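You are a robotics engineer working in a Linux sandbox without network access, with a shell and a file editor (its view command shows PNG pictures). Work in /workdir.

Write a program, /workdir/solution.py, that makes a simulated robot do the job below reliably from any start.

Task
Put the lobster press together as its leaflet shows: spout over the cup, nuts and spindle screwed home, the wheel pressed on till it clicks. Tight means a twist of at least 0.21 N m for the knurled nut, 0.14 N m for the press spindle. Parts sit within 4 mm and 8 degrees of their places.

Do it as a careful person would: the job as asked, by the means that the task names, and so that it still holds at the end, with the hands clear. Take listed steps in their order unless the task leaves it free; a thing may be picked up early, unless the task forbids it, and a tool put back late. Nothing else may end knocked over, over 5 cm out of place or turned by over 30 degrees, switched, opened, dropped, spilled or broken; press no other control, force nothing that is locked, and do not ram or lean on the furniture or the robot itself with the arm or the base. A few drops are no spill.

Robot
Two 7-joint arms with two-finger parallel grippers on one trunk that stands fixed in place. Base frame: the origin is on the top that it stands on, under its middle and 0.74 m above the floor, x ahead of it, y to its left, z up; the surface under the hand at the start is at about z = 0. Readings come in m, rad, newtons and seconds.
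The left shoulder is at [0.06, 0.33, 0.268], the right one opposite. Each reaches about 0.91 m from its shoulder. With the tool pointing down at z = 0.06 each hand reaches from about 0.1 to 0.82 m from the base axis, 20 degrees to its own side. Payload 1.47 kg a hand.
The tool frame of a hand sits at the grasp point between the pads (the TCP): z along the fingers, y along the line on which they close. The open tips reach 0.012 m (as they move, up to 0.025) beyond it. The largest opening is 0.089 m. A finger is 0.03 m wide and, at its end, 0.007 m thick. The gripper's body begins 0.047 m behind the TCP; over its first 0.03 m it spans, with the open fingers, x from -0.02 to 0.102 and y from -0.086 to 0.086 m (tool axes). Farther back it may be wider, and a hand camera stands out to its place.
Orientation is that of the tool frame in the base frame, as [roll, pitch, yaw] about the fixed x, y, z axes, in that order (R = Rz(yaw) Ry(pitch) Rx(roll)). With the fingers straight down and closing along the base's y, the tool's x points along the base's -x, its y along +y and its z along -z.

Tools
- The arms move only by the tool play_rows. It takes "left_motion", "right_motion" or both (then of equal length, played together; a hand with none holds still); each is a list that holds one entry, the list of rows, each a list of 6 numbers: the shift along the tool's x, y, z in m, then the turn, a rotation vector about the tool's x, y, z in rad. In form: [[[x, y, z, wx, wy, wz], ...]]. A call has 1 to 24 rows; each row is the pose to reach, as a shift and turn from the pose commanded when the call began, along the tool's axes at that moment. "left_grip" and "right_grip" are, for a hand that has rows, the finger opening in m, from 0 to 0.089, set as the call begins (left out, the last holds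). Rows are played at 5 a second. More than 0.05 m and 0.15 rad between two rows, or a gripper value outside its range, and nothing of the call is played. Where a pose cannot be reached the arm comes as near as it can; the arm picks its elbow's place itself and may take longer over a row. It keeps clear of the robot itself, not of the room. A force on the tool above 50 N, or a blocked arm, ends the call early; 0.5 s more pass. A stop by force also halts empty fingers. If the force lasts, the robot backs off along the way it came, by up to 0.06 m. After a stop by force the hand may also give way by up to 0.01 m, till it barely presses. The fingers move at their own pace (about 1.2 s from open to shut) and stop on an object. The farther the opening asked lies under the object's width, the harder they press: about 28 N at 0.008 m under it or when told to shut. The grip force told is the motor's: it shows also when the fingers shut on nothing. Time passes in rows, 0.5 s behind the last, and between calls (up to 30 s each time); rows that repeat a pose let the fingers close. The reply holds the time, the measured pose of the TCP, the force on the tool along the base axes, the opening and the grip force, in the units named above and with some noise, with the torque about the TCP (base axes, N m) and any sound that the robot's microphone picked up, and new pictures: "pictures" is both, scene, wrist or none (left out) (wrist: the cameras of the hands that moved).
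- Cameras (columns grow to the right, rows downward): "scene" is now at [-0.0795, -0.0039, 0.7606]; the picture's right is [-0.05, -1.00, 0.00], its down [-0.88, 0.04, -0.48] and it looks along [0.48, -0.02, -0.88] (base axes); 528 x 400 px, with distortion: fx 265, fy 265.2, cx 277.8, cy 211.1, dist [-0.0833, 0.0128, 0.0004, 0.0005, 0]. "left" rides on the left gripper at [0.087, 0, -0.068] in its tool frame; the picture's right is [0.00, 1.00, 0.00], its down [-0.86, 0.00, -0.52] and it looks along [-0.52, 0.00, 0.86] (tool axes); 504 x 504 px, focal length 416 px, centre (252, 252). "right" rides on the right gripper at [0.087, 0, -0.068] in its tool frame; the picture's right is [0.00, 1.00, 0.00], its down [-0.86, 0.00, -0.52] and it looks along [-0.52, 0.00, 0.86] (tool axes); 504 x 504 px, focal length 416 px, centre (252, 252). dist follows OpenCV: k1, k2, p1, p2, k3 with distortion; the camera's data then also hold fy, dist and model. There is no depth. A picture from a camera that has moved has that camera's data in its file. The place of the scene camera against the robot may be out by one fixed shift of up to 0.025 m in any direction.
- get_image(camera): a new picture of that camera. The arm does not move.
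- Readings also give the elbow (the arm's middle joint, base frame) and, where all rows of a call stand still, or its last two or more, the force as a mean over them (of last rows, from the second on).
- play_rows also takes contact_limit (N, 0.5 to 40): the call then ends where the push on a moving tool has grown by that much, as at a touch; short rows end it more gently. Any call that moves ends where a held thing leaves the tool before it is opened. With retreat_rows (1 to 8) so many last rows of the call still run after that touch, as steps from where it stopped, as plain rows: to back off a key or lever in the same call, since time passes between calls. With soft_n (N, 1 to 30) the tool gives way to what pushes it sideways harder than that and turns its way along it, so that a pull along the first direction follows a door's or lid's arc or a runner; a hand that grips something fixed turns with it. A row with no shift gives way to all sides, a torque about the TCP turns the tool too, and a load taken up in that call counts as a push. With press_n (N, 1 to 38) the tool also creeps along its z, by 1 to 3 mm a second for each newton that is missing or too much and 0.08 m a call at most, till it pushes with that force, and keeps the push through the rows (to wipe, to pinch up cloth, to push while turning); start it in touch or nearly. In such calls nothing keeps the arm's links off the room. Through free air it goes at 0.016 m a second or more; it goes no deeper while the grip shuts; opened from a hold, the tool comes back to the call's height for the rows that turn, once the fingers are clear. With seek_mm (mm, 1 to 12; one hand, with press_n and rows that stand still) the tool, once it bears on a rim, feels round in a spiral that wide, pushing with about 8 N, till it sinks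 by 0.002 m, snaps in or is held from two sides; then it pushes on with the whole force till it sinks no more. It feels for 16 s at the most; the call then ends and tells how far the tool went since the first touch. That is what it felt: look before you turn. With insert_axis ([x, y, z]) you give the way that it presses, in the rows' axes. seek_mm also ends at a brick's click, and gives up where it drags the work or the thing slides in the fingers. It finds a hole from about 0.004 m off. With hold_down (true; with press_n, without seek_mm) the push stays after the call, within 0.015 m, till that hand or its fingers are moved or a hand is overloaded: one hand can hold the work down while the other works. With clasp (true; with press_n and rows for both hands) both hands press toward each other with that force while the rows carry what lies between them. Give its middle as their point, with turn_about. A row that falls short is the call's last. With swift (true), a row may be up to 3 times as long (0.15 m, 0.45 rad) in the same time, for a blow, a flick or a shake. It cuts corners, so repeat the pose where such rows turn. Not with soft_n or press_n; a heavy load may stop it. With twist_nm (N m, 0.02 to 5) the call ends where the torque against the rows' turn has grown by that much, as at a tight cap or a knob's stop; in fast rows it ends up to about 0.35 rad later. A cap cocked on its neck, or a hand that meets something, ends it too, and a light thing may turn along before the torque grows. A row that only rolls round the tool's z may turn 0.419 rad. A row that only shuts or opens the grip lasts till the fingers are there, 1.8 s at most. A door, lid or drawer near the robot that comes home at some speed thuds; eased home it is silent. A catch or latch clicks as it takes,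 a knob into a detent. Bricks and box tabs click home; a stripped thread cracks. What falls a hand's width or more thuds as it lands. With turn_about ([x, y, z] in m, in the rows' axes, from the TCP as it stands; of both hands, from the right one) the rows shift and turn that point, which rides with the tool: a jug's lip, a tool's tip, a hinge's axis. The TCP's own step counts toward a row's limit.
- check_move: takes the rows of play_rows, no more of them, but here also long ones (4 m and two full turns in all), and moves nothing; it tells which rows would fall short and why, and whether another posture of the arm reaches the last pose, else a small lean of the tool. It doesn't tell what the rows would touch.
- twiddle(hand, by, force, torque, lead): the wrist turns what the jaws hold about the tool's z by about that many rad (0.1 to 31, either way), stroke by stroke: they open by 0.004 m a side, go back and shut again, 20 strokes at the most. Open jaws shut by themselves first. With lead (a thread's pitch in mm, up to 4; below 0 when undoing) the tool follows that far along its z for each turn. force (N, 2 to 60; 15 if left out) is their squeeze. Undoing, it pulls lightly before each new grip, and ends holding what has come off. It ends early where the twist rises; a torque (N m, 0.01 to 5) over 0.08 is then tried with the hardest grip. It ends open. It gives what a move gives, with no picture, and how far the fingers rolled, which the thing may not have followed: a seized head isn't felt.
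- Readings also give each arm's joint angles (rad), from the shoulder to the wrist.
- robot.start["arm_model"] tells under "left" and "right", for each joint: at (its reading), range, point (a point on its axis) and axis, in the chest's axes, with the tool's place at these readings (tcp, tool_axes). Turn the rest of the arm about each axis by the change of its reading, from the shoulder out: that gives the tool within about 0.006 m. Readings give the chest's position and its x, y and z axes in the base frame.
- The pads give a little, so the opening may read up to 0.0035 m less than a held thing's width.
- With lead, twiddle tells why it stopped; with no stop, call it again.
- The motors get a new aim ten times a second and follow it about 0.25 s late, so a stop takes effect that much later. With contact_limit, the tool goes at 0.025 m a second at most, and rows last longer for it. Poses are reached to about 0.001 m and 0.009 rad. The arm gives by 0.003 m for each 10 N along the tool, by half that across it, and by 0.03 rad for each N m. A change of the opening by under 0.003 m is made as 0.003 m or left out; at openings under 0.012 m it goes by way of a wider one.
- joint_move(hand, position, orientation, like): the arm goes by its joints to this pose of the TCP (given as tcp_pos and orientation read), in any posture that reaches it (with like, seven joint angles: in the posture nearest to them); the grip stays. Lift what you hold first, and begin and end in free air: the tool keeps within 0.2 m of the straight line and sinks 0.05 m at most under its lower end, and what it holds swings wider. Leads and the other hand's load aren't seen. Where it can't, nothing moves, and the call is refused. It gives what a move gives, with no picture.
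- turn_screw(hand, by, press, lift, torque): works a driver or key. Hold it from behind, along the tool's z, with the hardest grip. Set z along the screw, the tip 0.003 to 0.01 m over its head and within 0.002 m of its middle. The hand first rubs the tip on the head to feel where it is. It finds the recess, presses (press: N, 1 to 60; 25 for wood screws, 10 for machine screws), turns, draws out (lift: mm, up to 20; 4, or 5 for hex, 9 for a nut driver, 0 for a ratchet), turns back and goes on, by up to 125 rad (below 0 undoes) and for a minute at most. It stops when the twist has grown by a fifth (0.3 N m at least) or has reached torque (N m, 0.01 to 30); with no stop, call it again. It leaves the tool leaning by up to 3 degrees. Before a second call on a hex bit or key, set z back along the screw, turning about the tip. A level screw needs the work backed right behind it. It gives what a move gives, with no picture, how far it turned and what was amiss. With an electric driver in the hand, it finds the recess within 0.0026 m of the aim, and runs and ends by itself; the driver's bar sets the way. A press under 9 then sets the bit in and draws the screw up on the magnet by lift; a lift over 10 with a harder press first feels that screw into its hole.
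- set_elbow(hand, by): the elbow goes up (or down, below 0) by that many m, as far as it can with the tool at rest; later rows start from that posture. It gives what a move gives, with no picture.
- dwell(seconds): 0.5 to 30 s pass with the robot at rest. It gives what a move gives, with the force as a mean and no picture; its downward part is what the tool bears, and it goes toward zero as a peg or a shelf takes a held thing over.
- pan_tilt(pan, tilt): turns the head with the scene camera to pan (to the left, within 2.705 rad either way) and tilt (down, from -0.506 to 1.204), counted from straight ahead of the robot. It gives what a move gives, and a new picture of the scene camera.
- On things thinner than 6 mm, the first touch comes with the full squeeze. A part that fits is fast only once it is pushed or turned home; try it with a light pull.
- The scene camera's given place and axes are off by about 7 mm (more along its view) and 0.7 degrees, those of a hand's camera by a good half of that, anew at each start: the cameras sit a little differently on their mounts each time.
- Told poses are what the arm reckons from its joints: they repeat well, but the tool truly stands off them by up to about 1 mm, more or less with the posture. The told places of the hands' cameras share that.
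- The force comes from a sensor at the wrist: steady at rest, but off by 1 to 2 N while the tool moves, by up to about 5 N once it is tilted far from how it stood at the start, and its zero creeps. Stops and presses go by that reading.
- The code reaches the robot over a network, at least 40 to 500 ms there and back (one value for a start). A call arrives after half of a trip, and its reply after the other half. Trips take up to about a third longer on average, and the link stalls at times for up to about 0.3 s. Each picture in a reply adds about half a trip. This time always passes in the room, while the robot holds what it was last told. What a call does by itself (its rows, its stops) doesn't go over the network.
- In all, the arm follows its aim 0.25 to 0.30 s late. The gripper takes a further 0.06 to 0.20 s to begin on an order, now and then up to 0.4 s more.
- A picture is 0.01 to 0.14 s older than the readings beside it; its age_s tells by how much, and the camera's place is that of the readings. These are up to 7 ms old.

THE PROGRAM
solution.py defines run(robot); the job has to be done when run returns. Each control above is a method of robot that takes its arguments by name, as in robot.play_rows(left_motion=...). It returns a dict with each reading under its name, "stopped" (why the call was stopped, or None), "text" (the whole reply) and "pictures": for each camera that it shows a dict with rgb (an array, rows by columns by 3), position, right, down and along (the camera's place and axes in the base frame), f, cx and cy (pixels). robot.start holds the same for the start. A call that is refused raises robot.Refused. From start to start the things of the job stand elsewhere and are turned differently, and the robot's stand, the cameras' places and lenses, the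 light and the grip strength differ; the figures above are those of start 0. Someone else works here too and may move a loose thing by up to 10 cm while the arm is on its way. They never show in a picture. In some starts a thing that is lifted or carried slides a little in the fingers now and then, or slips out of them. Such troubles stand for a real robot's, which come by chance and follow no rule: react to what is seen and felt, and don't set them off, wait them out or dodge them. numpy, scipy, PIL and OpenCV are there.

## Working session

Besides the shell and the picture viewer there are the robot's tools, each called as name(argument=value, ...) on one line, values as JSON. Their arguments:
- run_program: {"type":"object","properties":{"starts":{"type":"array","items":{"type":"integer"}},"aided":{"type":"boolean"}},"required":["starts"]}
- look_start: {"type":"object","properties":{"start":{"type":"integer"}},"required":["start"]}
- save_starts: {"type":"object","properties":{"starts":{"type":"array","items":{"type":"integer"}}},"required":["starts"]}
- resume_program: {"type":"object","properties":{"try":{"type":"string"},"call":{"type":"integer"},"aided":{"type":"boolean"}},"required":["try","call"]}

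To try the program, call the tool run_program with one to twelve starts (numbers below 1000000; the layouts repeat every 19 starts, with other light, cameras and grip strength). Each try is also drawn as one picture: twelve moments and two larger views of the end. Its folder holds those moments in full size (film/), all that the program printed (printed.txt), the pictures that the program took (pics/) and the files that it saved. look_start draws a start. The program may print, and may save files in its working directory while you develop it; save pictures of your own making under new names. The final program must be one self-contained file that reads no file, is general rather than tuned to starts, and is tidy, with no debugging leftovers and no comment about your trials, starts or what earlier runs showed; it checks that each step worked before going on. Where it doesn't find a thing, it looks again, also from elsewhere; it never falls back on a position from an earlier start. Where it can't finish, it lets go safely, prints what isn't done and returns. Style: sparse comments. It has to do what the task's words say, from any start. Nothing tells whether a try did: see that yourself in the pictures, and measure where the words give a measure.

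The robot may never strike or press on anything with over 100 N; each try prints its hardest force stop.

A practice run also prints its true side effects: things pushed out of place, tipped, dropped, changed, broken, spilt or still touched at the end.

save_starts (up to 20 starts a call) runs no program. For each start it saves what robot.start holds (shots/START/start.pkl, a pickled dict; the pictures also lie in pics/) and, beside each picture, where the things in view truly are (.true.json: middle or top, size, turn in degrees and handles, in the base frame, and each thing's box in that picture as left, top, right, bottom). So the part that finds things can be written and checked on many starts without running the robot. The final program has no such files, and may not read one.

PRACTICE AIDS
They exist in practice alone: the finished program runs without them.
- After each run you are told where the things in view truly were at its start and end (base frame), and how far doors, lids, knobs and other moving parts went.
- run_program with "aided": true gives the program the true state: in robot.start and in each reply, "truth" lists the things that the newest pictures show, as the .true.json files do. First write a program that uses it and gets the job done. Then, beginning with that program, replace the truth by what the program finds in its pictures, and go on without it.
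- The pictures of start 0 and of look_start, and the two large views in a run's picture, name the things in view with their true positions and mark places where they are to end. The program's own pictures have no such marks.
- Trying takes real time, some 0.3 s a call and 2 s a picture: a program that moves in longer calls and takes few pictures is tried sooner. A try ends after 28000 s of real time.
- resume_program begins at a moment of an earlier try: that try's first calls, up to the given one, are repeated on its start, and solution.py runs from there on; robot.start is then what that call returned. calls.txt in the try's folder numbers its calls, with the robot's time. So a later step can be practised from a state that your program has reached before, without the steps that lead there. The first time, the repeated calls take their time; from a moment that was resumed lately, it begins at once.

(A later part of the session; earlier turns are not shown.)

```bash
cd /workdir; cat src/c_vision.py src/d_kin.py
```

```text
# ---------------------------------------------------------------- pictures

def tip_depth(gap):
    """How far the fingertips stand out beyond the tool point at this opening."""
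    return float(np.interp(gap, [0, 0.02, 0.032, 0.05, 0.07, 0.089], [24.5, 25, 24.7, 22.6, 18.6, 12.1])) * MM


def finger_blocks(gap):
    half, tip = gap / 2 / MM, tip_depth(gap) / MM
    sizes = [((-16, half, tip - 42), (16, half + 6.5, tip)),
             ((-8, half + 6, tip - 45), (8, half + 13, tip - 10)),
             ((-15, half + 2, tip - 75), (15, half + 21, tip - 39)),
             ((-8, half + 15, tip - 80), (8, half + 45, tip - 46))]
    return [Block(low, high, frame=Pose(R=np.diag([1.0, side, 1.0]))) for side in (-1, 1) for low, high in sizes]


def sample(image, uv):
    uv = uv.astype(np.float32)
    return cv2.remap(image, uv[..., 0], uv[..., 1], cv2.INTER_CUBIC, borderMode=cv2.BORDER_REPLICATE)


class View:
    """A picture with its camera's pose, its edge field and its colour classes."""

    def __init__(self, picture, mount=Pose(), tool=None, gap=None):
        self.rgb, self.f = np.ascontiguousarray(picture["rgb"]), picture["f"]
        self.centre = vec(picture["cx"], picture["cy"]) - 0.5
        self.told = Pose(picture["position"], np.array([picture[k] for k in ("right", "down", "along")]).T)
        self.pose, self.tool, self.gap = self.told @ mount, tool, gap
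        self.free = np.ones(self.rgb.shape[:2], np.uint8)
        if "dist" in picture:
            self.straighten(picture)
        self.free[:3] = self.free[-3:] = self.free[:, :3] = self.free[:, -3:] = 0
        if tool is not None:
            for block in finger_blocks(gap):
                self.blank(tool(block.corners()), 3)
        self.vote_maps = {}
        self.analyse()

    def straighten(self, picture):
        lens = np.array([[self.f, 0, self.centre[0]], [0, picture.get("fy", self.f), self.centre[1]], [0, 0, 1]])
        self.f, self.centre = self.f * 1.4, self.centre * 1.5
        plain = np.array([[self.f, 0, self.centre[0]], [0, self.f, self.centre[1]], [0, 0, 1]])
        size = tuple(int(1.5 * n) for n in self.rgb.shape[1::-1])
        maps = cv2.initUndistortRectifyMap(lens, np.array(picture["dist"], float), None, plain, size, cv2.CV_32FC1)
        self.rgb = cv2.remap(self.rgb, *maps, cv2.INTER_CUBIC, borderMode=cv2.BORDER_REPLICATE)
        self.free = cv2.remap(self.free, *maps, cv2.INTER_NEAREST)

    def blank(self, points, margin):
        """Leaves out the part of the picture that a convex body covers."""
        ahead = points[self.pose.local(points)[:, 2] > 0.02]
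        if len(ahead) > 2:
            hull = cv2.convexHull(self.project(ahead).round().astype(np.int32))
            cv2.fillConvexPoly(self.free, hull, 0)
            cv2.polylines(self.free, [hull], True, 0, 2 * margin)

    def analyse(self):
        image = cv2.GaussianBlur(self.rgb.astype(np.float32), (0, 0), 0.8)
        light = image.mean(2)
        plain = (np.ptp(image, axis=2) < 0.22 * light) & (light > 50) & (light < 235)
        if plain.sum() > 500:
            white = np.median(image[plain] / light[plain, None], 0)
            image = image / white
        red, green, blue = image.transpose(2, 0, 1)
        self.field = np.zeros(light.shape + (2,), np.float32)
        for layer in (light, 0.5 * (red + green) - blue, red - green):
            layer = layer - 0.7 * cv2.GaussianBlur(layer, (0, 0), 4)
            gx, gy = (cv2.Scharr(layer, cv2.CV_32F, *d, scale=1 / 32) for d in ((1, 0), (0, 1)))
            self.field += np.dstack([gx * gx - gy * gy, 2 * gx * gy])
        self.field /= (cv2.GaussianBlur(light, (0, 0), 10)[..., None] + 60) ** 2
        self.grain = max(0.006, 2.6 * math.sqrt(np.percentile(norm(self.field)[self.free > 0], 35)))
        self.light, self.yellow, self.red = light, np.log((green + 8) / (blue + 8)), np.log((red + 8) / (green + 8))

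    def votes(self, slack):
        """For eight edge directions, how much each pixel speaks for such an edge within `slack` pixels."""
        if slack not in self.vote_maps:
            energy = norm(self.field)
            ridge = energy >= 0.75 * cv2.dilate(energy, np.ones((3, 3)))
            disc = cv2.getStructuringElement(cv2.MORPH_ELLIPSE, (2 * slack + 1,) * 2)
            maps = []
            for a in np.arange(8) * math.pi / 4:
                agreement = np.maximum(self.field @ np.float32([math.cos(a), math.sin(a)]) / (energy + 1e-12), 0)
                near = cv2.dilate(ridge * agreement ** 3 * energy / (energy + np.float32(self.grain ** 2)), disc)
                near = cv2.GaussianBlur(near, (0, 0), 0.5 * slack)
                maps.append(near - 0.12 - 0.6 * cv2.blur(near, (41, 41)))
            self.vote_maps[slack] = np.array(maps, np.float32)
        return self.vote_maps[slack]

    def project(self, points):
        d = self.pose.local(points)
        return self.centre + self.f * d[..., :2] / np.maximum(d[..., 2:], 0.01)

    def ray(self, uv):
        uv = (np.asarray(uv, float) - self.centre) / self.f
        return np.concatenate([uv, np.ones_like(uv[..., :1])], -1) @ self.pose.R.T

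    def at_height(self, uv, z):
        way = self.ray(uv)
        return self.pose.p + way * ((z - self.pose.p[2]) / np.minimum(way[..., 2:], -0.05))

    def shows(self, points):
        u, v = np.moveaxis(self.project(points).round().astype(int), -1, 0)
        rows, columns = self.free.shape
        return self.free[np.clip(v, 0, rows - 1), np.clip(u, 0, columns - 1)] > 0


class Trace:
    """A shape's visible edges in one view, with the picture's edges that lie across each."""

    def __init__(self, view, shape, pose, width, others=(), keep=None):
        points, along = shape.edges(pose.local(view.pose.p))
        if keep is not None:
            points, along = points[keep(points)], along[keep(points)]
        self.view, self.total = view, len(points)
        seen = view.shows(pose(points))
        for other in others:
            seen[seen] = ~other.hides(pose(points[seen]), view.pose.p)
        self.points, along = points[seen], along[seen]
        self.uv = view.project(pose(self.points))
        tangent = view.project(pose(self.points + along * 1e-4)) - self.uv
        self.weight = np.minimum(norm(tangent) / 1e-4 * shape.step / 3, 1.0)
        tangent = unit(tangent)
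        self.normal = tangent[:, ::-1] * [-1, 1]
        s = np.arange(-width - 0.5, width + 0.6, 0.5)
        self.offset = self.strength = np.zeros((0, len(s) - 2))
        if not seen.any():
            return
        across = self.uv[:, None] + s[:, None] * self.normal[:, None]
        field = sum(sample(view.field, across + t * tangent[:, None]) for t in (-1.2, 0, 1.2)) / 3
        nx, ny = self.normal.T
        energy = np.maximum(field[..., 0] * (nx * nx - ny * ny)[:, None] + field[..., 1] * (2 * nx * ny)[:, None], 0)
        before, here, after = energy[:, :-2], energy[:, 1:-1], energy[:, 2:]
        peak = (here > before) & (here >= after)
        self.offset = s[1:-1] + 0.25 * peak * (before - after) / np.minimum(before - 2 * here + after, -1e-12)
        self.strength = peak * here / (here + view.grain ** 2)

    def shift(self, pose):
        return np.einsum("ij,ij->i", self.view.project(pose(self.points)) - self.uv, self.normal)

    def pull(self, shift, spread):
        """How far each edge point should move, and how much that counts."""
        d = self.offset - shift[:, None]
        w = self.strength ** 2 * np.exp(-0.5 * (d / spread) ** 2)
        total = w.sum(1) + 1e-9
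        return (w * d).sum(1) / total, self.weight * total / (total + 0.25)

    def support(self, pose):
        d = self.offset - self.shift(pose)[:, None]
        return (self.strength * np.exp(-0.5 * (d / 0.9) ** 2)).max(1, initial=0)


def nudged(pose, about, x):
    """The pose moved by x[:3] and turned by x[3:] about a point."""
    return pose.turned(rot(x[3:]), about).shifted(x[:3])


def settle(traces, slopes, start, spreads):
    """Robust least squares for unknowns with a unit prior, given how each trace shifts with them."""
    x = start.copy()
    for spread in spreads:
        H, g = np.eye(len(x)), -x
        for trace, J in zip(traces, slopes):
            d, w = trace.pull(J @ (x - start), spread)
            w = w * 0.25 / spread ** 2
            H, g = H + (J.T * w) @ J, g + J.T @ (w * d)
        x = x + np.linalg.solve(H, g)
    return x


def fit(views, shape, pose, loose, width=5.0, others=(), frame=np.eye(3), keep=None, about=None):
    """Lays a shape on the edges in the views; `loose` is the expected error in the frame's six directions."""
    about = pose(shape.middle) if about is None else about
    basis = np.kron(np.eye(2), frame) * loose
    x = np.zeros(6)
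    for spreads in ([0.6 * width, 0.45 * width, 0.3 * width], [0.35 * width, 1.5, 1.2], [1.0, 0.8, 0.8]):
        now = nudged(pose, about, basis @ x)
        traces = [Trace(v, shape, now, math.ceil(2.2 * spreads[0] + 1), others, keep) for v in views]
        probes = [nudged(pose, about, basis @ (x + 0.01 * e)) for e in np.eye(6)]
        slopes = [np.stack([t.shift(p) for p in probes], 1) / 0.01 for t in traces]
        x = settle(traces, slopes, x, np.repeat(spreads, 2))
    thing = Thing(shape, nudged(pose, about, basis @ x))
    weight = sum(t.weight.sum() for t in traces)
    thing.score = float(sum(t.weight @ t.support(thing.pose) for t in traces) / (weight + 2))
    thing.seen = sum(len(t.points) for t in traces) / max(1, sum(t.total for t in traces))
    return thing



def sweep(view, shape, rests, centre, reach, free, slack=2, count=3):
    """Slides a shape over the table in each resting pose; gives the poses with the most edges behind them."""
    votes = (view.votes(slack) * free).ravel()
    rows, columns = free.shape
    cell = 1.1 * slack * norm(view.pose.p - centre) / view.f
    side = min(40, math.ceil(2 * reach / cell))
    spread = (np.arange(side) - (side - 1) / 2) * cell
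    tile = np.stack(np.meshgrid(spread, spread, [0.0]), -1).reshape(-1, 3)
    tile_in_camera = (tile @ view.pose.R).astype(np.float32).T[:, :, None]
    tiles = math.ceil(2 * reach / (side * cell) - 0.01)
    found = []
    for i in np.ndindex(tiles, tiles):
        middle = centre * [1, 1, 0] + vec(*(np.array(i) - (tiles - 1) / 2), 0) * side * cell
        if not view.shows(middle + tile[::7] + rests[0](shape.middle)).any():
            continue
        for rest in rests:
            pose = rest.shifted(middle)
            points, along = shape.sketch(pose.local(view.pose.p))
            tangent = view.project(pose(points + 1e-3 * along)) - view.project(pose(points))
            weight = np.minimum(norm(tangent) / (norm(tangent).max() * 0.7), 1).astype(np.float32)
            layer = np.round(np.arctan2(tangent[:, 0], -tangent[:, 1]) * 8 / math.pi).astype(np.int32) % 8
            x, y, z = tile_in_camera + view.pose.local(pose(points)).astype(np.float32).T[:, None]
            scale = view.f / np.maximum(z, 0.01)
            u = np.clip(x * scale + float(view.centre[0] + 0.5), 0, columns - 1).astype(np.int32)
            v = np.clip(y * scale + float(view.centre[1] + 0.5), 0, rows - 1).astype(np.int32)
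            score = votes[(layer * rows + v) * columns + u] @ weight / weight.sum()
            for _ in range(2):
                best = score.argmax()
                found.append(Thing(shape, pose.shifted(tile[best]), float(score[best])))
                score[norm(tile - tile[best]) < 0.015] = -1
    kept = []
    for thing in sorted(found, key=lambda t: -t.score):
        if len(kept) < count and all(norm(thing.middle - k.middle) > 0.015 for k in kept):
            kept.append(thing)
    return kept

# ---------------------------------------------------------------- arms

# Link, place at zero joint angles (from the foot of the right arm) and radius, in mm.
LINK_BALLS = np.array([
    (0, 0, 0, 40, 50), (0, 0, 0, 105, 50), (0, 0, 0, 170, 50), (0, 0, 0, 268, 52), (0, 0, 45, 268, 50),
    (1, 0, 80, 268, 53), (1, 0, 80, 330, 53), (1, 0, 80, 385, 53), (1, 0, 0, 385, 52),
    (2, 0, 0, 450, 48), (2, 12, 10, 510, 48), (2, 45, 15, 561, 52), (2, 52, -30, 561, 45),
    (3, 52, -80, 561, 48), (3, 15, -60, 605, 46), (3, -25, -40, 640, 46), (3, -25, 0, 650, 50),
    (3, -25, 0, 710, 48), (4, -25, 0, 765, 48), (4, -25, -45, 830, 39), (4, -25, -60, 903, 43),
    (5, -25, 0, 903, 45), (5, -101, 0, 895, 50), (5, -101, 0, 950, 43)], float)
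TRUNK_BALLS = slice(0, 9)
WRIST_BALLS = slice(21, 24)


class Arm:
    def __init__(self, model, chest):
        self.limits = np.array(model["range"])
        self.axes, self.points = unit(np.array(model["axis"])), np.array(model["point"]) + chest
        R, t = self.frames(-np.array([model["at"]]))
        R, t = R[0], t[0]
        self.axes = np.einsum("jab,jb->ja", R, self.axes)
        self.points = np.einsum("jab,jb->ja", R, self.points) + t
        self.zero = Pose(t[6], R[6]) @ Pose(model["tcp"] + chest, np.array(model["tool_axes"]).T)
        self.foot = self.points[0] * [1, 1, 0]
        self.side = np.sign(self.foot[1])
        self.link = LINK_BALLS[:, 0].astype(int)
        self.centres = LINK_BALLS[:, 1:4] * [MM, -self.side * MM, MM] + self.foot
        self.radii = LINK_BALLS[:, 4] * MM

    def frames(self, q):
        """Each link's displacement from its place at zero angles, for a batch of postures."""
        turns = rot((q[:, :, None] * self.axes).reshape(-1, 3)).reshape(-1, 7, 3, 3)
        shifts = self.points - np.einsum("njab,jb->nja", turns, self.points)
        for j in range(1, 7):
            shifts[:, j] = shifts[:, j - 1] + np.einsum("nab,nb->na", turns[:, j - 1], shifts[:, j])
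            turns[:, j] = turns[:, j - 1] @ turns[:, j]
        return turns, shifts

    def tools(self, q):
        R, t = self.frames(q)
        return R[:, 6] @ self.zero.p + t[:, 6], R[:, 6] @ self.zero.R

    def tool(self, q):
        p, R = self.tools(q[None])
        return Pose(p[0], R[0])

    def balls(self, q):
        R, t = self.frames(q)
        return np.einsum("nkab,kb->nka", R[:, self.link], self.centres) + t[:, self.link]

    def solve(self, pose, seeds, hold_elbow=False, rounds=12):
        """Damped least squares from each seed; returns the postures and which of them are valid."""
        q = np.array(seeds, float)
        for i in range(rounds + 1):
            R, t = self.frames(q)
            p = R[:, 6] @ self.zero.p + t[:, 6]
            miss = np.c_[pose.p - p, 0.3 * rotvec(pose.R @ (R[:, 6] @ self.zero.R).transpose(0, 2, 1))]
            if i == rounds or norm(miss).max() < 2e-5:
                break
            axes = np.einsum("njab,jb->nja", R, self.axes)
            points = np.einsum("njab,jb->nja", R, self.points) + t
            J = np.concatenate([np.cross(axes, p[:, None] - points), 0.3 * axes], 2)
            if hold_elbow:
                J[:, 2] = 0
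            H = J.transpose(0, 2, 1) @ J + np.eye(6) * (1e-5 + 0.02 * norm(miss) ** 2)[:, None, None]
            step = (J @ np.linalg.solve(H, miss[:, :, None]))[:, :, 0]
            q += step / np.maximum(1, np.abs(step).max(1) / 0.6)[:, None]
        if hold_elbow:
            q[:, 0::2] = wrap(q[:, 0::2])
        return q, (norm(miss) < 3e-4) & (self.slack(q) > 0.03)

    def slack(self, q):
        return np.minimum(q - self.limits[:, 0], self.limits[:, 1] - q).min(-1)

    def postures(self, pose):
        """Elbow-up postures that reach the pose, spread over the elbow's swing."""
        swings = np.arange(-1.6, 1.61, 0.2)
        d = pose.p - 0.25 * pose.axis - self.foot
        bearing = -self.side * math.atan2(d[1], d[0])
        seeds = np.tile(vec(0, -0.4, 0, 2.1, 0, 1.4, 0), (len(swings), 1))
        if norm(d[:2]) > 0.5:
            seeds[:, [1, 3]] = 0.5, 1.4
        seeds[:, 2], seeds[:, 0] = swings, bearing - swings
        x = np.einsum("nab,a->nb", self.tools(seeds)[1], pose.R[:, 0])
        seeds[:, 6] = np.arctan2(x[:, 1], x[:, 0]) * (self.axes[6] @ self.zero.axis)
        q, good = self.solve(pose, seeds, hold_elbow=True, rounds=20)
        return q[good]

    def follow(self, q, poses):
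        """The postures that straight moves through the poses lead to, or None."""
        path = []
        for pose in poses:
            found, good = self.solve(pose, [q])
            if not good[0]:
                return None
            q = found[0]
            path.append(q)
```

```bash
cd /workdir; cat src/e_world.py src/f_hand.py
```

```text
# ---------------------------------------------------------------- what is where

CAMERA = vec(0.087, 0, -0.068)
MAST = Thing(Shape("mast", [Lathe([(0, 0), (57, 0), (57, 100), (0, 100)]), Block((-100, -26, 75), (86, 26, 125)),
                            Tube([(0, 0, 110), (-100, 0, 560), (-100, 0, 760)], 40)], [], math.tau, 8), Pose())
# The room as seen from the press, which is fixed to the bench: side wall, back wall, end of the bench.
SIDE_WALL, BACK_WALL, BENCH_END = -0.595, 0.36, 0.62


class Balls:
    def __init__(self, centres, radii):
        self.centres, self.radii = centres, radii

    def __add__(self, other):
        return Balls(np.concatenate([self.centres, other.centres], -2), np.r_[self.radii, other.radii])

    def at(self, *poses):
        return Balls(np.array([pose(self.centres) for pose in poses]), self.radii)

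    def distance(self, points):
        nearest = 9.0
        for centre, radius in zip(self.centres.reshape(-1, 3), self.radii):
            nearest = np.minimum(nearest, norm(points - centre) - radius)
        return nearest

    def hides(self, points, eye):
        way, offsets = points - eye, self.centres.reshape(-1, 3) - eye
        s = np.clip(way @ offsets.T / (norm(way) ** 2)[:, None], 0, 1)
        return (norm(s[..., None] * way[:, None] - offsets) < self.radii).any(1)


def gripper_balls(gap, fingers=True):
    half, tip = gap / 2 / MM, tip_depth(gap) / MM
    out, back = (np.interp(gap, [0, 0.032, 0.089], v) for v in ([54, 68, 88], [-40, -47, -68]))
    side = [(0, out - 10, back - 3, 14), (0, (out + 30) / 2, (back - 93) / 2, 14), (5, 11, -69, 23), (5, 32, -69, 23),
            (3, 22, -100, 35), (0, 17, -130, 40), (-44, 9, -96, 19), (-44, 9, -112, 19), (0, 12, -172, 44)]
    side += [(x, half + 12, tip - 48, 12) for x in (-5, 5)] + [(0, (half + out) / 2, (tip + back - 51) / 2, 13)]
    if fingers:
        side += [(x, half + 3.25, tip - z, 3.3) for x in (-12.7, -6.3, 0, 6.3, 12.7) for z in (3.3, 9, 16, 24, 33)]
        side += [(x, half + 7.5, tip - z, 6) for x in (-3, 3) for z in (17, 28, 39)]
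    side = np.array(side)
    balls = np.vstack([side, side * [1, -1, 1, 1], [(94, 0, -83, 24), (68, 0, -101, 11), (52, 0, -112, 11)]]) * MM
    return Balls(balls[:, :3], balls[:, 3])


class World:
    def __init__(self):
        self.base = self.board = self.leaflet = None
        self.loose, self.placed = [], []

    def things(self, but=None):
        known = [MAST, self.base, self.board, self.leaflet, *self.placed, *self.loose]
        return [t for t in known if t is not None and t is not but]

    def missing(self, shape):
        return KIT[shape] - sum(t.shape is shape for t in self.loose + self.placed)

    def walls(self, points):
        x, y, z = np.moveaxis(self.base.pose.local(points), -1, 0)
        beyond = np.maximum(np.maximum(BENCH_END - y, z - 0.3), 0.14 - points[..., 0])
        return np.minimum(np.minimum(y - SIDE_WALL, BACK_WALL - x), beyond)

    def clearance(self, balls, but=None, also=()):
        """How far each set of balls stays from everything except the table top, up to 4 cm."""
        points, radii = balls.centres, np.broadcast_to(balls.radii, balls.centres.shape[:-1])
        room = np.minimum(self.walls(points) - 0.012 - radii, 0.04)
        for thing in self.things(but):
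            near = norm(points - thing.middle) < thing.shape.size + radii + 0.04
            if near.any():
                spare = 0.006 if thing.shape is LEAFLET else 0.0
                room[near] = np.minimum(room[near], thing.distance(points[near]) - radii[near] - spare)
        for other in also:
            room = np.minimum(room, other.distance(points) - radii - 0.02)
        return room.min(-1)


# ---------------------------------------------------------------- moving a hand

WIDE = 0.089
CRUISE = 0.125


class Setback(Exception):
    """A step didn't work out and may be tried afresh."""


def glide(a, b, turn=None, pivot=None, step=0.036):
    """Rows from pose a to pose b, easing in and out; with a pivot the way bends round it."""
    quat = Rotation.from_matrix(b.R @ a.R.T).as_quat()
    twist = wrap(2 * math.atan2(quat[2], quat[3]))
    tilt = rotvec(yaw_rot(-twist) @ b.R @ a.R.T)
    turn = twist + math.tau * (turn or 0)
    bend = 0.0 if pivot is None else wrap(math.atan2(*(b.p - pivot)[1::-1]) - math.atan2(*(a.p - pivot)[1::-1]))
    pivot = a.p if pivot is None else pivot
    first, last = a.p - pivot, yaw_rot(-bend) @ (b.p - pivot)
    length = norm(last - first) + abs(bend) * max(norm(first[:2]), norm(last[:2]))
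    count = math.ceil(max(length / step, (abs(turn) + norm(tilt)) / 0.135) + 1e-6)
    pace = np.r_[0.35, 0.7, np.ones(count - 2), 0.65, 0.3] if count > 1 else np.array([0.65, 0.35])
    return [Pose(pivot + yaw_rot(s * bend) @ (first + s * (last - first)), yaw_rot(s * turn) @ rot(s * tilt) @ a.R)
            for s in np.cumsum(pace) / pace.sum()]


class Hand:
    def __init__(self, name, link, world):
        self.name, self.link, self.world = name, link, world
        self.arm = Arm(link.state["arm_model"][name], np.array(link.state["chest position"]))
        self.mount, self.held, self.other, self.parked = Pose(), None, None, False

    def reading(self, key):
        return np.array(self.link.state[f"{self.name}_{key}"], float)

    @property
    def pose(self):
        return Pose(self.reading("tcp_pos"), Rotation.from_euler("xyz", self.reading("orientation")).as_matrix())

    @property
    def q(self):
        return self.reading("joint angles")

    @property
    def gap(self):
        return float(self.reading("finger_gap"))

    def body(self, q=None):
        q = self.q if q is None else q
        links = Balls(self.arm.balls(q[None]), self.arm.radii)
        return links + gripper_balls(WIDE, fingers=False).at(self.arm.tool(q))

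    def outline(self, gap=None):
        balls = gripper_balls(self.gap if gap is None else gap)
        if self.held is None:
            return balls
        skin = self.held.pose(self.held.shape.skin[::max(1, len(self.held.shape.skin) // 150)])
        return balls + Balls(skin, np.zeros(len(skin)))

    def play(self, poses, grip=None, **options):
        """Plays the poses as rows; gives the reason if the robot stopped early."""
        for i in range(0, len(poses), 24):
            back = self.pose.inv()
            rows = [[float(x) for x in (*d.p, *rotvec(d.R))] for d in (back @ pose for pose in poses[i:i + 24])]
            motion = {f"{self.name}_motion": [rows]}
            if grip is not None:
                motion[f"{self.name}_grip"] = float(min(grip, WIDE))
            self.parked = False
            stopped = self.link.call("play_rows", **motion, **options).get("stopped")
            if stopped:
                return stopped
        return None

    def move(self, goal, step=0.03, **options):
        return self.play(glide(self.pose, goal, step=step), **options)

    def grip(self, gap):
        self.play([self.pose], grip=gap)

    def look(self):
        picture = self.link.call("get_image", camera=self.name)["pictures"][self.name]
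        view = View(picture, self.mount, self.pose, self.gap)
        view.robot = self.other.body() + Balls(self.arm.balls(self.q[None])[:, TRUNK_BALLS], self.arm.radii[TRUNK_BALLS])
        return view

    def elbow_room(self, postures, other=None):
        """The least clearance of the arm's links in each posture, from the room and from the robot itself."""
        centres, radii = self.arm.balls(postures), self.arm.radii
        moving = slice(TRUNK_BALLS.stop, None)
        room = self.world.clearance(Balls(centres[:, moving], radii[moving]), also=[other or self.other.body()])
        room = np.minimum(room, (centres[:, moving, 2] - radii[moving]).min(1) - 0.02)
        room = np.minimum(room, (self.world.walls(centres[:, 4:9] + UP) - radii[4:9]).min(1) + 0.005)
        p, R = self.arm.tools(postures)
        hand = gripper_balls(0.06, fingers=False)
        near = np.concatenate([centres[:, WRIST_BALLS], hand.centres @ R.transpose(0, 2, 1) + p[:, None]], 1)
        apart = norm(near[:, :, None] - centres[:, None, :13]) - radii[:13] - np.r_[radii[WRIST_BALLS], hand.radii][:, None]
        return np.minimum(room, apart.min((1, 2)) - 0.01)

    def posture_for(self, pose, other=None):
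        """A roomy, relaxed posture that reaches the pose, with its cost."""
        postures = self.arm.postures(pose)
        if not len(postures):
            return None, math.inf
        room, slack = self.elbow_room(postures, other), self.arm.slack(postures)
        cost = 0.3 * np.abs(postures[:, 2]) + 40 * (0.04 - room) + 3 * np.maximum(0.45 - slack, 0)
        cost[(room < 0.005) | (slack < 0.08)] = math.inf
        return postures[cost.argmin()], cost.min()

    def ways(self, start, goal):
        """Candidate ways to the goal as (rise, crossing, descent), the shortest first."""
        top = max(start.p[2], goal.p[2])
        for height in (None, top, top + 0.06, top + 0.13, top + 0.22):
            a, b = (x if height is None else x.raised(height - x.p[2]) for x in (start, goal))
            rise, descent = (glide(x, y) if norm(x.p - y.p) > 0.002 else [] for x, y in ((start, a), (b, goal)))
            for pivot in (None, self.arm.foot):
                for crossing in sorted((glide(a, b, turn, pivot) for turn in (0, -1, 1)), key=len)[:2]:
                    yield rise, crossing, descent

    def route(self, q, goal, onward=(), gap=None):
        """Rows that take the hand from posture q to the goal, clear of everything, such that it can go onward."""
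        start, outline, other = self.pose, self.outline(gap), self.other.body()
        onward = [p for a, b in zip([goal, *onward], onward) for p in glide(a, b)]
        ends = outline.at(start, goal)
        end_room = self.world.clearance(ends, also=[other]).min()
        floor = min(CRUISE, ends.centres[..., 2].min() - 0.005) if norm((goal.p - start.p)[:2]) < 0.08 else CRUISE
        first = self.elbow_room(q[None])[0]
        for rise, crossing, descent in self.ways(start, goal):
            rows = rise + crossing + descent
            balls = outline.at(*rows)
            across = slice(len(rise), len(rise) + len(crossing))
            if balls.centres[across, :, 2].min() < floor:
                continue
            room = self.world.clearance(balls, also=[other])
            if room[across].min() < np.clip(end_room - 0.002, 0.008, 0.022) or room.min() < min(end_room - 0.002, 0.003):
                continue
            postures = self.arm.follow(q, rows + onward)
            if postures is not None and self.elbow_room(postures).min() >= min(first - 0.002, 0.004):
                return rows
        return None

    def regroup(self, goal, onward, gap):
        """Swings the elbow, with the hand in place, to a posture from which there is a route."""
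        pose, q, outline = self.pose, self.q, self.outline()
        for posture in sorted(self.arm.postures(pose), key=lambda p: abs(p[2]) + 0.3 * abs(p[2] - q[2])):
            between = np.linspace(q, posture, 12)
            hands = outline.at(*(self.arm.tool(p) for p in between))
            if (np.abs(posture - q).max() > 2.2 or self.elbow_room(between).min() < min(0.008, self.elbow_room(q[None])[0])
                    or self.world.clearance(hands).min() < 0.02 or hands.centres[..., 2].min() < 0.08
                    or self.route(posture, goal, onward, gap) is None):
                continue
            if self.link.attempt("joint_move", hand=self.name, position=pose.p.tolist(), like=posture.tolist(),
                                 orientation=self.reading("orientation").tolist()):
                return self.route(self.q, goal, onward, gap)
        return None

    def travel(self, goal, onward=(), grip=None, detour=True):
        gap = None if grip is None else max(grip, self.gap)
        rows = self.route(self.q, goal, onward, gap) or self.regroup(goal, onward, gap)
        if rows is None and detour:
            self.park()
            return self.travel(goal, onward, grip, detour=False)
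        if rows is None:
            raise Setback("no clear way for the arm")
        stopped = self.play(rows, grip=grip)
        if stopped or self.pose.gap_to(goal)[0] > 0.01:
            raise Setback(stopped or "the arm fell short")

    def parking(self):
        """Poses out of the other arm's way."""
        x, y = self.world.base.pose.p[:2]
        side = self.arm.side
        for out in (0.42, 0.36, 0.3):
            aside = max(y + SIDE_WALL + 0.17, side * max(side * y + out, out))
            ahead = math.sqrt(max(0.42 ** 2 - (aside - self.arm.foot[1]) ** 2, 0.2 ** 2))
            for yaw in (1.6, -1.6, 2.4, -2.4):
                yield Pose((self.arm.foot[0] + ahead, aside, 0.41), tool_down(side * yaw))

    def parked_body(self):
        q = None if self.parked else self.posture_for(next(self.parking()), MAST)[0]
        return self.body(q)

    def park(self):
        if self.parked:
            return
        for pose in sorted(self.parking(), key=lambda p: self.pose.gap_to(p)[1] - 40 * self.arm.side * p.p[1]):
            try:
                self.travel(pose, detour=False)
                self.parked = True
                return
            except Setback:
                continue


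class Link:
    """The robot's controls, with the newest of every reading."""

    def __init__(self, robot):
        self.robot, self.state = robot, dict(robot.start)

    def call(self, control, **arguments):
        reply = getattr(self.robot, control)(**arguments)
        self.state.update(reply)
        return reply

    def attempt(self, control, **arguments):
        try:
            return self.call(control, **arguments)
        except self.robot.Refused:
            return None
```

```bash
cd /workdir; cat src/g_eyes.py src/h_grasp.py dev/hooks.py dev/p_phys.py dev/all.py dev/viz.py dev/build.sh
```

```text
# ---------------------------------------------------------------- finding things

ON_TABLE = vec(0.004, 0.004, 0.0007, 0.002, 0.002, 0.04)


def calibrate(views, base, mount):
    """Fits the camera's mount and the base's pose together to views from several sides."""
    loose = vec(0.005, 0.005, 0.007, 0.01, 0.01, 0.01, 0.02, 0.02, 0.0005, 1e-5, 1e-5, 0.03)
    x = np.zeros(12)

    def posed(x):
        d = x * loose
        camera = mount @ Pose(d[:3], rot(d[3:6]))
        for view in views:
            view.pose = view.told @ camera
        return camera, nudged(base, base.p, d[6:])

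    for spread in (7, 5, 4, 3, 2, 1.5, 1.2, 1, 0.8, 0.8):
        pose = posed(x)[1]
        traces = [Trace(v, BASE, pose, math.ceil(2.2 * spread + 1), v.cover) for v in views]
        slopes = [[t.shift(probe) / 0.01 for t in traces] for probe in (posed(x + 0.01 * e)[1] for e in np.eye(12))]
        x = settle(traces, [np.stack(s, 1) for s in zip(*slopes)], x, [spread] * 3)
    camera, pose = posed(x)
    scores = [t.weight @ t.support(pose) / (t.weight.sum() + 2) for t in traces]
    return camera, Thing(BASE, pose, min(scores))


def vantage(target, distance, yaw, lean=0.0):
    """The tool pose that puts the target in the open part of the hand camera's picture."""
    R = tool_down(yaw, lean)
    return Pose(target - R @ (CAMERA + distance * vec(-0.39, 0, 0.92)), R)


class Eyes:
    def __init__(self, link, world, hands):
        self.link, self.world, self.hands = link, world, hands

    def overview(self, picture):
        view = View(picture)
        view.robot = self.hands[0].body() + self.hands[1].body()
        return view

    def find_press(self):
        """Finds the base and the leaflet with the head camera."""
        picture = self.link.state["pictures"]["scene"]
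        for pan, tilt in ((0, 1.05), (-0.4, 1.0), (0.4, 1.0), (0, 0.8), (None, None)):
            view = self.overview(picture)
            rests = [Pose(R=yaw_rot(a)) for a in np.arange(-0.36, 0.37, 0.06)]
            hunch = sweep(view, BASE, rests, vec(0.4, 0, 0), 0.45, view.free)[0]
            if hunch.score > 0.38:
                base = fit([view], BASE, hunch.pose, vec(0.01, 0.01, 0.015, 0.005, 0.005, 0.05), 3, [view.robot])
                rests = [Pose(UP * base.pose.p[2], yaw_rot(base.pose.yaw + a)) for a in np.arange(-0.3, 0.31, 0.03)]
                hunches = sweep(view, LEAFLET, rests, base.pose((0.15, 0, 0)), 0.2, view.free, count=4)
                leaflet = max((fit([view], LEAFLET, h.pose, vec(0.01, 0.01, 0.002, 0.002, 0.002, 0.03), 3, [view.robot])
                               for h in hunches), key=lambda t: t.score)
                if leaflet.score > 0.4:
                    for thing in (base, leaflet):
                        thing.pose = Pose(thing.pose.p * [1, 1, 0], yaw_rot(thing.pose.yaw))
                    self.world.base, self.world.leaflet = base, leaflet
                    return
            if pan is not None:
                picture = self.link.call("pan_tilt", pan=pan, tilt=tilt)["pictures"]["scene"]
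        raise Setback("the press is not in sight")

    def visit(self, hand, poses):
        """Takes a picture from the first of the poses that the hand can get to."""
        hand.other.park()
        for detour in (False, True):
            for pose in poses:
                if self.world.clearance(hand.outline().at(pose))[0] < 0.03 or hand.posture_for(pose)[1] > 2.5:
                    continue
                try:
                    hand.travel(pose, grip=WIDE, detour=detour)
                    return hand.look()
                except Setback:
                    continue
        return None

    def calibrate(self, hand):
        world, views, yaws = self.world, [], []
        target = world.base.pose((-0.025, 0, 0.03))
        for turn in range(4):
            if len(views) == 3:
                break
            now = hand.pose.yaw + math.pi
            free = [a for a in np.arange(0, math.tau, 0.26) if all(abs(wrap(a - b)) > 1.4 for b in yaws)]
            free.sort(key=lambda a: abs(wrap(a - now)))
            view = self.visit(hand, [vantage(target, d, a) for a in free for d in (0.4, 0.46)])
            if view is not None:
                view.cover = [view.robot, world.leaflet]
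                views.append(view)
                yaws.append(view.tool.yaw + math.pi)
        if len(views) < 2:
            raise Setback("the press can't be looked at")
        rests = [Pose(R=yaw_rot(world.base.pose.yaw + a)) for a in (-0.04, -0.02, 0, 0.02, 0.04)]
        found = [sweep(v, BASE, rests, world.base.pose.p, 0.07, v.free, slack=4)[0].pose for v in views]
        hand.mount, base = calibrate(views, Pose(np.mean([f.p for f in found], 0), world.base.pose.R), Pose())
        if base.score < 0.4:
            raise Setback("the press doesn't look as expected")
        world.leaflet.pose = base.pose @ world.base.pose.inv() @ world.leaflet.pose
        world.base = base
        return views


# ---------------------------------------------------------------- choosing a grasp

# Cost, point between the pads, width there and how far the tips reach past that point (mm).
HOLDS = {
    CUP: [(0, (0, 0, 20), 42, 10), (0.6, (0, 0, 26), 42, 5)],
    POT: [(0, (0, y, 50), 6, 14) for y in (-43.3, 43.3)],
    BASKET: [(0, (0, 0, 74), 82, 7)] + [(0.8, (0, y, 74), 6, 7) for y in (-38.3, 38.3)],
    RAM: [(0, (0, 0, 89), 27.8, 11)],
    FOOT: [(0, (0, 0, 10), 31.8, 6), (0.7, (0, 0, 14), 31.8, 3.5)],
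    COLUMN: [(0, (0, 0, 88), 22, 10)],
    BRIDGE: [(abs(x) / 30, (x, 0, 10), 30, 6.5) for x in (0, -22, 22, -45, 45)],
    NUT: [(0, (0, 0, 10), 29, 6.5), (0.7, (0, 0, 13), 29, 3)],
    SPINDLE: [(0, (0, 0, 35.5), 27.6, 4.5)],
    WHEEL: [(0, (0, 0, 17), 24, 4.5)],
}
SPINS = np.arange(36) * math.tau / 36


class Grasp:
    """A tool pose in the part's frame; spinning it about the part's axis by any of `spins` is as good."""

    def __init__(self, cost, tool, width, lean, spins):
        self.cost, self.tool, self.width, self.lean, self.spins = cost, tool, width, lean, spins

    def on(self, pose, spin):
        return pose @ Pose(R=yaw_rot(spin)) @ self.tool


def grasps(shape, leans):
    spins = {POT: [0.0], BRIDGE: [0.0, math.pi]}.get(shape, SPINS)
    found = []
    for cost, point, width, past in HOLDS[shape]:
        for lean in leans:
            R = tool_down(0, lean)
            spot = vec(9 * MM * np.sign(lean), 0, tip_depth(width * MM) - past * MM)
            tool = Pose(vec(*point) * MM - R @ spot, R)
            for turn in SPINS[::2] if shape is POT else [0.0]:
                price = cost + (0.8 + 1.2 * abs(lean) if lean else 0)
                found.append(Grasp(price, Pose(R=yaw_rot(turn)) @ tool, width * MM, lean, spins))
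    return sorted(found, key=lambda g: g.cost)


class Plan:
    def __init__(self, cost, hand, part, grasp, take, leave):
        self.cost, self.hand, self.part, self.grasp = cost, hand, part, grasp
        (self.spin, self.opening), (self.end_spin, self.release) = take, leave

    @property
    def tool(self):
        return self.grasp.on(self.part.pose, self.spin)


def backed(tool, distance):
    """The tool drawn back: along its fingers for the first bit, then upward."""
    first = min(distance, 0.03)
    return tool.shifted(-first * tool.axis + (distance - first) * UP)


class Planner:
    def __init__(self, world, hands):
        self.world, self.hands = world, hands

    def stances(self, part, pose, grasp, but):
        """(cost, tool pose, spin, opening) for each way in which the gripper fits round the part there."""
        spins = [s for s in grasp.spins if grasp.on(pose, s).axis[2] < -0.35]
        if not spins:
            return []
        tools, itself, found = [grasp.on(pose, s) for s in spins], Thing(part.shape, pose), {}
        for play, price in ((0.007, 0.0), (0.0032, 0.5)):
            opening = min(grasp.width + 2 * play + (0.004 if grasp.width < 0.01 else 0), WIDE)
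            balls = gripper_balls(opening)
            sink = tip_depth(grasp.width) - tip_depth(opening)
            stages = [balls.at(*(backed(t, d) for t in tools)) for d in (-sink, 0.015, 0.03, 0.06, 0.1)]
            room = np.min([self.world.clearance(s, but=but) for s in stages], 0)
            own = (itself.distance(stages[0].centres) - balls.radii).min(1)
            table = (stages[0].centres[..., 2] - balls.radii).min(1)
            for i in np.flatnonzero((room > 0.0008) & (own > 0.0008) & (table > 0.0012)):
                cost = price + 0.9 * max(0, 1 - room[i] / 0.003) + 0.5 * max(0, 1 - room[i] / 0.015)
                if i not in found or cost < found[i][0]:
                    found[i] = cost, tools[i], spins[i], opening
        return list(found.values())

    def easiest(self, hand, stances, wish, other):
        """The cheapest stance that the arm can take, both at the part and above it."""
        best = math.inf, None
        for cost, tool, spin, opening in sorted(((c + wish(t), t, *rest) for c, t, *rest in stances), key=lambda s: s[0]):
            if cost >= best[0] - 0.15:
                break
            if not 0.13 < norm((tool.p - 0.25 * tool.axis - hand.arm.foot)[:2]) < 0.8:
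                continue
            q, strain = hand.posture_for(tool, other)
            if cost + strain < best[0]:
                above = hand.arm.follow(q, [backed(tool, d) for d in (0.03, 0.08, 0.14)])
                if above is not None and hand.elbow_room(above, other).min() > 0.005:
                    best = cost + strain, (spin, opening)
        return best

    def plan(self, part, goal, leans, hands=None, limit=math.inf):
        """The best way to take the part and leave it at the goal, or None."""
        best = None
        bodies = {h: h.other.parked_body() for h in hands or self.hands}
        for grasp in grasps(part.shape, leans):
            if grasp.cost > limit:
                break
            takes = self.stances(part, part.pose, grasp, part)
            leaves = takes and self.stances(part, goal, grasp, part)
            for hand in bodies if leaves else ():
                reach = norm((part.pose.p - hand.arm.foot)[:2])
                cost = grasp.cost + 0.15 * hand.parked + 2.5 * max(0.0, reach - 0.45)
                if cost + min(t[0] for t in takes) + min(t[0] for t in leaves) > limit:
                    continue
                extra, take = self.easiest(hand, takes, lambda t: 0.06 * hand.pose.gap_to(t)[1], bodies[hand])
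                if cost + extra > limit or take is None:
                    continue
                first = grasp.on(part.pose, take[0])
                more, leave = self.easiest(hand, leaves, lambda t: 0.06 * first.gap_to(t)[1], bodies[hand])
                if cost + extra + more < limit:
                    limit = cost + extra + more
                    best = Plan(limit, hand, part, grasp, take, leave)
        return best


# ---- dev hooks
import pickle, time
_T0=time.process_time()
def log(*a): print(*[np.round(x,4).tolist() if isinstance(x,np.ndarray) else (round(float(x),4) if isinstance(x,(float,np.floating)) else x) for x in a])
_look=Hand.look; _n=[0]
def _look2(self,*a,**k):
    v=_look(self,*a,**k); st=self.link.state; _n[0]+=1; v.n=_n[0]
    pickle.dump(dict(st['pictures'][self.name],truth=st.get('truth'),hand=self.name,mount=(self.mount.p,self.mount.R),
        held=self.held and (self.held.shape.name,self.held.pose.p,self.held.pose.R),
        state={k:v for k,v in st.items() if k not in('pictures','truth')}),open(f'v{_n[0]:03d}.pkl','wb'))
    return v
Hand.look=_look2
_call=Link.call; _c=[0]
def _call2(self,control,**k):
    _c[0]+=1
    try: r=_call(self,control,**k)
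    except self.robot.Refused as e:
        log('  REFUSED',_c[0],control,str(e)[:150]); raise
    if control not in('play_rows','get_image') or r.get('stopped'): log('  call',_c[0],control,'t',self.state['clock'],str(r.get('stopped'))[:160])
    return r
Link.call=_call2

TN={'juice pot':POT,'strainer basket':BASKET,'press ram':RAM,'sauce cup':CUP,'column foot':FOOT,'fluted column':COLUMN,'press bridge':BRIDGE,'knurled nut':NUT,'press spindle':SPINDLE,'hand wheel':WHEEL,'parts board':BOARD}
def from_truth(t):
    sh=TN[t['name']]; yaw=math.radians(t['yaw'])+(-math.pi/2 if sh is POT else math.pi/2 if sh is BOARD else 0)
    p=vec(*t['centre'][:2],t['foot_top_z'][0])
    if sh is POT: p-=0.015*heading(yaw)
    return Thing(sh,Pose(p,yaw_rot(yaw)))
STEPS=[(CUP,(-82,0,20),0,5),(POT,(0,0,20),math.pi,5),(BASKET,(0,0,23),0,63),(RAM,(0,0,26),0,79),
 (FOOT,(0,80,20),0,148),(FOOT,(0,-80,20),0,148),(COLUMN,(0,80,38),0,130),(COLUMN,(0,-80,38),0,130),(BRIDGE,(0,0,138),math.pi/2,30),
 (NUT,(0,80,156),0,12),(NUT,(0,-80,156),0,12),(SPINDLE,(0,0,127.5),0,28.5),(WHEEL,(0,0,170),0,15.5)]
def st(hand,tag):
    s=hand.link.state; t=s.get('text','')
    log('   ',tag,'#',_c[0],'t',s['clock'],'z',hand.pose.p[2],'F',hand.reading('contact_force'),'T',hand.reading('torque'),'gap',hand.gap,[l for l in t.split('\n') if 'sound' in l.lower() or 'click' in l or 'thud' in l])
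def aligned(hand,goal):
    now=hand.pose@hand.held.pose; R=swing(now.axis,goal.axis); sh=hand.held.shape
    if sh in(POT,BRIDGE):
        d=Pose(R=goal.R@(R@now.R).T).yaw; R=yaw_rot((d+sh.period/2)%sh.period-sh.period/2)@R
    return Pose(goal.p,R@now.R)@hand.held.pose.inv()
def step(world,hands,eyes,planner,k):
    shape,at,yaw,lead=STEPS[k]; lead*=MM
    goal=world.base.pose@Pose(vec(*at)*MM,yaw_rot(yaw))
    stop=goal.raised(0.083 if shape is FOOT else 0)
    t0=time.process_time()
    plans=[planner.plan(p,stop,[0] if shape in(NUT,SPINDLE) else [0,.35,-.35,-.6,.6]) for p in world.loose if p.shape is shape]
    plan=min((p for p in plans if p),key=lambda p:p.cost); hand,part=plan.hand,plan.part
    log('==',shape.name,hand.name,'cost',plan.cost,'lean',plan.grasp.lean,'open',plan.opening,plan.release,'cpu',time.process_time()-t0)
    hand.other.park()
    hand.travel(backed(plan.tool,0.11),[backed(plan.tool,0.03),plan.tool],grip=plan.opening)
    L=ON_TABLE.copy()
    if shape is WHEEL: L[2:5]=0.003,0.08,0.08
    v1=hand.look(); f=fit([v1],shape,part.pose,L,7); log('   fit1',(f.pose.p-part.pose.p)*1000,f.score); part.pose=f.pose
    hand.move(backed(plan.tool,0.04))
    v2=hand.look(); f=fit([v1,v2],shape,part.pose,L,4); log('   fit2',(f.pose.p-part.pose.p)*1000,f.score,f.pose.axis); part.pose=f.pose
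    hand.move(backed(plan.tool,0.015))
    r=hand.move(plan.tool,contact_limit=5); log('   miss',(hand.pose.p-plan.tool.p)*1000)
    hand.grip(0.0); st(hand,'gripped')
    held=hand.pose.inv()@part.pose; want=(Pose(R=yaw_rot(plan.spin))@plan.grasp.tool).inv()
    log('   yoff',(held.p[1]-want.p[1])*1000); held.p[1]=want.p[1]
    hand.held=Thing(shape,held); world.loose.remove(part)
    hand.move(hand.pose.raised(0.04),step=0.012); st(hand,'lifted')
    end=plan.grasp.on(stop,plan.end_spin); top=lead-(stop.p[2]-goal.p[2])
    hand.travel(end.raised(top+0.035),[end])
    v=hand.look(); now=hand.pose@hand.held.pose
    f=fit([v],shape,now,vec(.002,.002,.001,.02,.03,.02),8,frame=hand.pose.R,about=hand.pose((0,0,.015)))
    d=hand.pose.inv()@f.pose; log('   inhand',(d.p-held.p)*1000,rotvec(d.R@held.R.T),f.score,f.seen,'view',v.n)
    hand.held.pose=d
    b=fit([v],BASE,world.base.pose,vec(.001,.001,.001,1e-5,1e-5,.002),3,[f,v.robot,*world.placed]); log('   base',(b.pose.p-world.base.pose.p)*1000,b.score,b.seen)
    goal=b.pose@Pose(vec(*at)*MM,yaw_rot(yaw)); stop=goal.raised(0.083 if shape is FOOT else 0)
    end=aligned(hand,stop)
    hand.move(end.raised(top+0.018)); hand.move(end.raised(top+0.007)); log('   above',(hand.pose.p-end.raised(top+0.007).p)*1000,rotvec(hand.pose.R@end.R.T)); st(hand,'above')
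    hand.look()
    hand.move(end.raised(0 if shape is FOOT else -0.004),step=0.005 if top<0.04 else 0.008,contact_limit=6); st(hand,'down'); log('   seat',(hand.pose.p-end.p)*1000)
    if shape in(NUT,SPINDLE,WHEEL): return hand,end
    hand.grip(plan.release); st(hand,'open'); hand.held=None
    hand.move(hand.pose.raised(0.075)); st(hand,'up')
    v=hand.look(); f=fit([v],shape,goal,vec(.002,.002,.002,.01,.01,.03),4,[world.base,*world.placed]); log('   placed',(f.pose.p-goal.p)*1000,f.score,f.seen)
    world.placed.append(Thing(shape,goal))
def setup(robot):
    link=Link(robot); world=World(); hands=[Hand(n,link,world) for n in HANDS]
    hands[0].other,hands[1].other=hands[1],hands[0]
    return link,world,hands,Eyes(link,world,hands),Planner(world,hands)
def run(robot):
    link,world,hands,eyes,planner=setup(robot); eyes.find_press()
    T=[from_truth(t) for t in robot.start['truth'] if t['name'] in TN]
    world.board=[t for t in T if t.shape is BOARD][0]; world.loose=[t for t in T if t.shape is not BOARD]
    for hand in hands[::-1]: eyes.calibrate(hand); log(hand.name,hand.mount.p,rotvec(hand.mount.R),world.base.pose.p,world.base.pose.yaw)
    for k in range(10):
        r=step(world,hands,eyes,planner,k)
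    hand,end=r
    for i in range(3):
        p=hand.pose; s=1
        hand.play([p.turned(yaw_rot(-0.2*(j+1))) for j in range(4)],press_n=5); st(hand,'turn'); log((hand.pose.p-end.p)*1000,hand.q[6])
    log(link.state['text'])
    for i in range(2):
        r=link.call('twiddle',hand=hand.name,by=6.0,lead=1.5); log(r['text'][:400]); st(hand,'twiddle'); log((hand.pose.p-end.p)*1000,hand.q[6])
    hand.look()
exec(open('/workdir/dev/viz.py').read())
for _f in sorted(glob.glob('/workdir/src/*.py')): exec(compile(open(_f).read(),_f,'exec'),globals())
TN={'juice pot':'pot','strainer basket':'basket','press ram':'ram','sauce cup':'cup','column foot':'foot','fluted column':'column','press bridge':'bridge','knurled nut':'nut','press spindle':'spindle','hand wheel':'wheel','lobster press leaflet':'leaflet','parts board':'board'}
def truth_of(i):
    seen={}
    for c in ['scene','left','right']:
        for t in json.load(open(f'/workdir/shots/{i}/pics/000_{c}.true.json'))['things']: seen[(t['name'],tuple(t['centre']))]=t
    return list(seen.values())
import pickle,time,sys,json,glob,os
def load(files):
    for f in files: exec(open('/workdir/src/'+f).read(),globals())
def pk(f): return pickle.load(open(f,'rb'))
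def view_of(f,hand,mount=None):
    c=pk(f); s=c['state']
    tool=Pose(s[hand+'_tcp_pos'],Rotation.from_euler('xyz',s[hand+'_orientation']).as_matrix())
    v=View(c,mount or Pose(),tool,s[hand+'_finger_gap']); v.truth=c.get('truth'); return v
def overlay(v,things,sc=2,crop=None,size=400,mask=False,gamma=0.8):
    if crop is not None:
        uv=v.project(crop.pose(crop.shape.skin)); c=(uv.min(0)+uv.max(0))/2; half=min(np.ptp(uv,axis=0).max()*0.6+6,252)
        sc=size/2/half; M=np.array([[-sc,0,size/2+sc*c[0]],[0,-sc,size/2+sc*c[1]]]); dim=(size,size)
    else:
        h,w=v.rgb.shape[:2]; dim=(int(w*sc),int(h*sc))
        M=np.array([[-sc,0,dim[0]-sc/2],[0,-sc,dim[1]-sc/2]]) if v.tool is not None else np.array([[sc,0,0],[0,sc,0.]])
    src=(255*(v.rgb[:,:,::-1]/255.)**gamma).astype(np.uint8)
    if mask: src[v.free==0]=src[v.free==0]//2+np.array([80,0,0],np.uint8)
    im=cv2.warpAffine(src,M,dim,flags=cv2.INTER_CUBIC)
    for t in things:
        tr=Trace(v,t.shape,t.pose,3)
        if not len(tr.uv): continue
        s=tr.support(t.pose); U=tr.uv@M[:,:2].T+M[:,2]
        for p,q in zip(U,s): cv2.circle(im,(int(p[0]*16),int(p[1]*16)),14,(0,255,0) if q>0.4 else (0,0,255),-1,cv2.LINE_AA,4)
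        cv2.putText(im,f'{t.shape.name} {t.score:.2f}',(3,14) if crop is not None else tuple(U.min(0).astype(int)),0,0.45,(255,255,0),1)
    return im
def montage(ims,ncol,name='tmp/a.png'):
    ims=list(ims); H=max(i.shape[0] for i in ims); W=max(i.shape[1] for i in ims)
    ims=[cv2.copyMakeBorder(i,0,H-i.shape[0],0,W-i.shape[1],0) for i in ims]
    while len(ims)%ncol: ims.append(ims[0]*0)
    cv2.imwrite('/workdir/'+name,np.vstack([np.hstack(ims[i:i+ncol]) for i in range(0,len(ims),ncol)]))
#!/bin/bash
# usage: build.sh [extra files]
cd /workdir; cat src/*.py "$@" > solution.py; python -c "import ast;ast.parse(open('solution.py').read())"; wc -l solution.py
```

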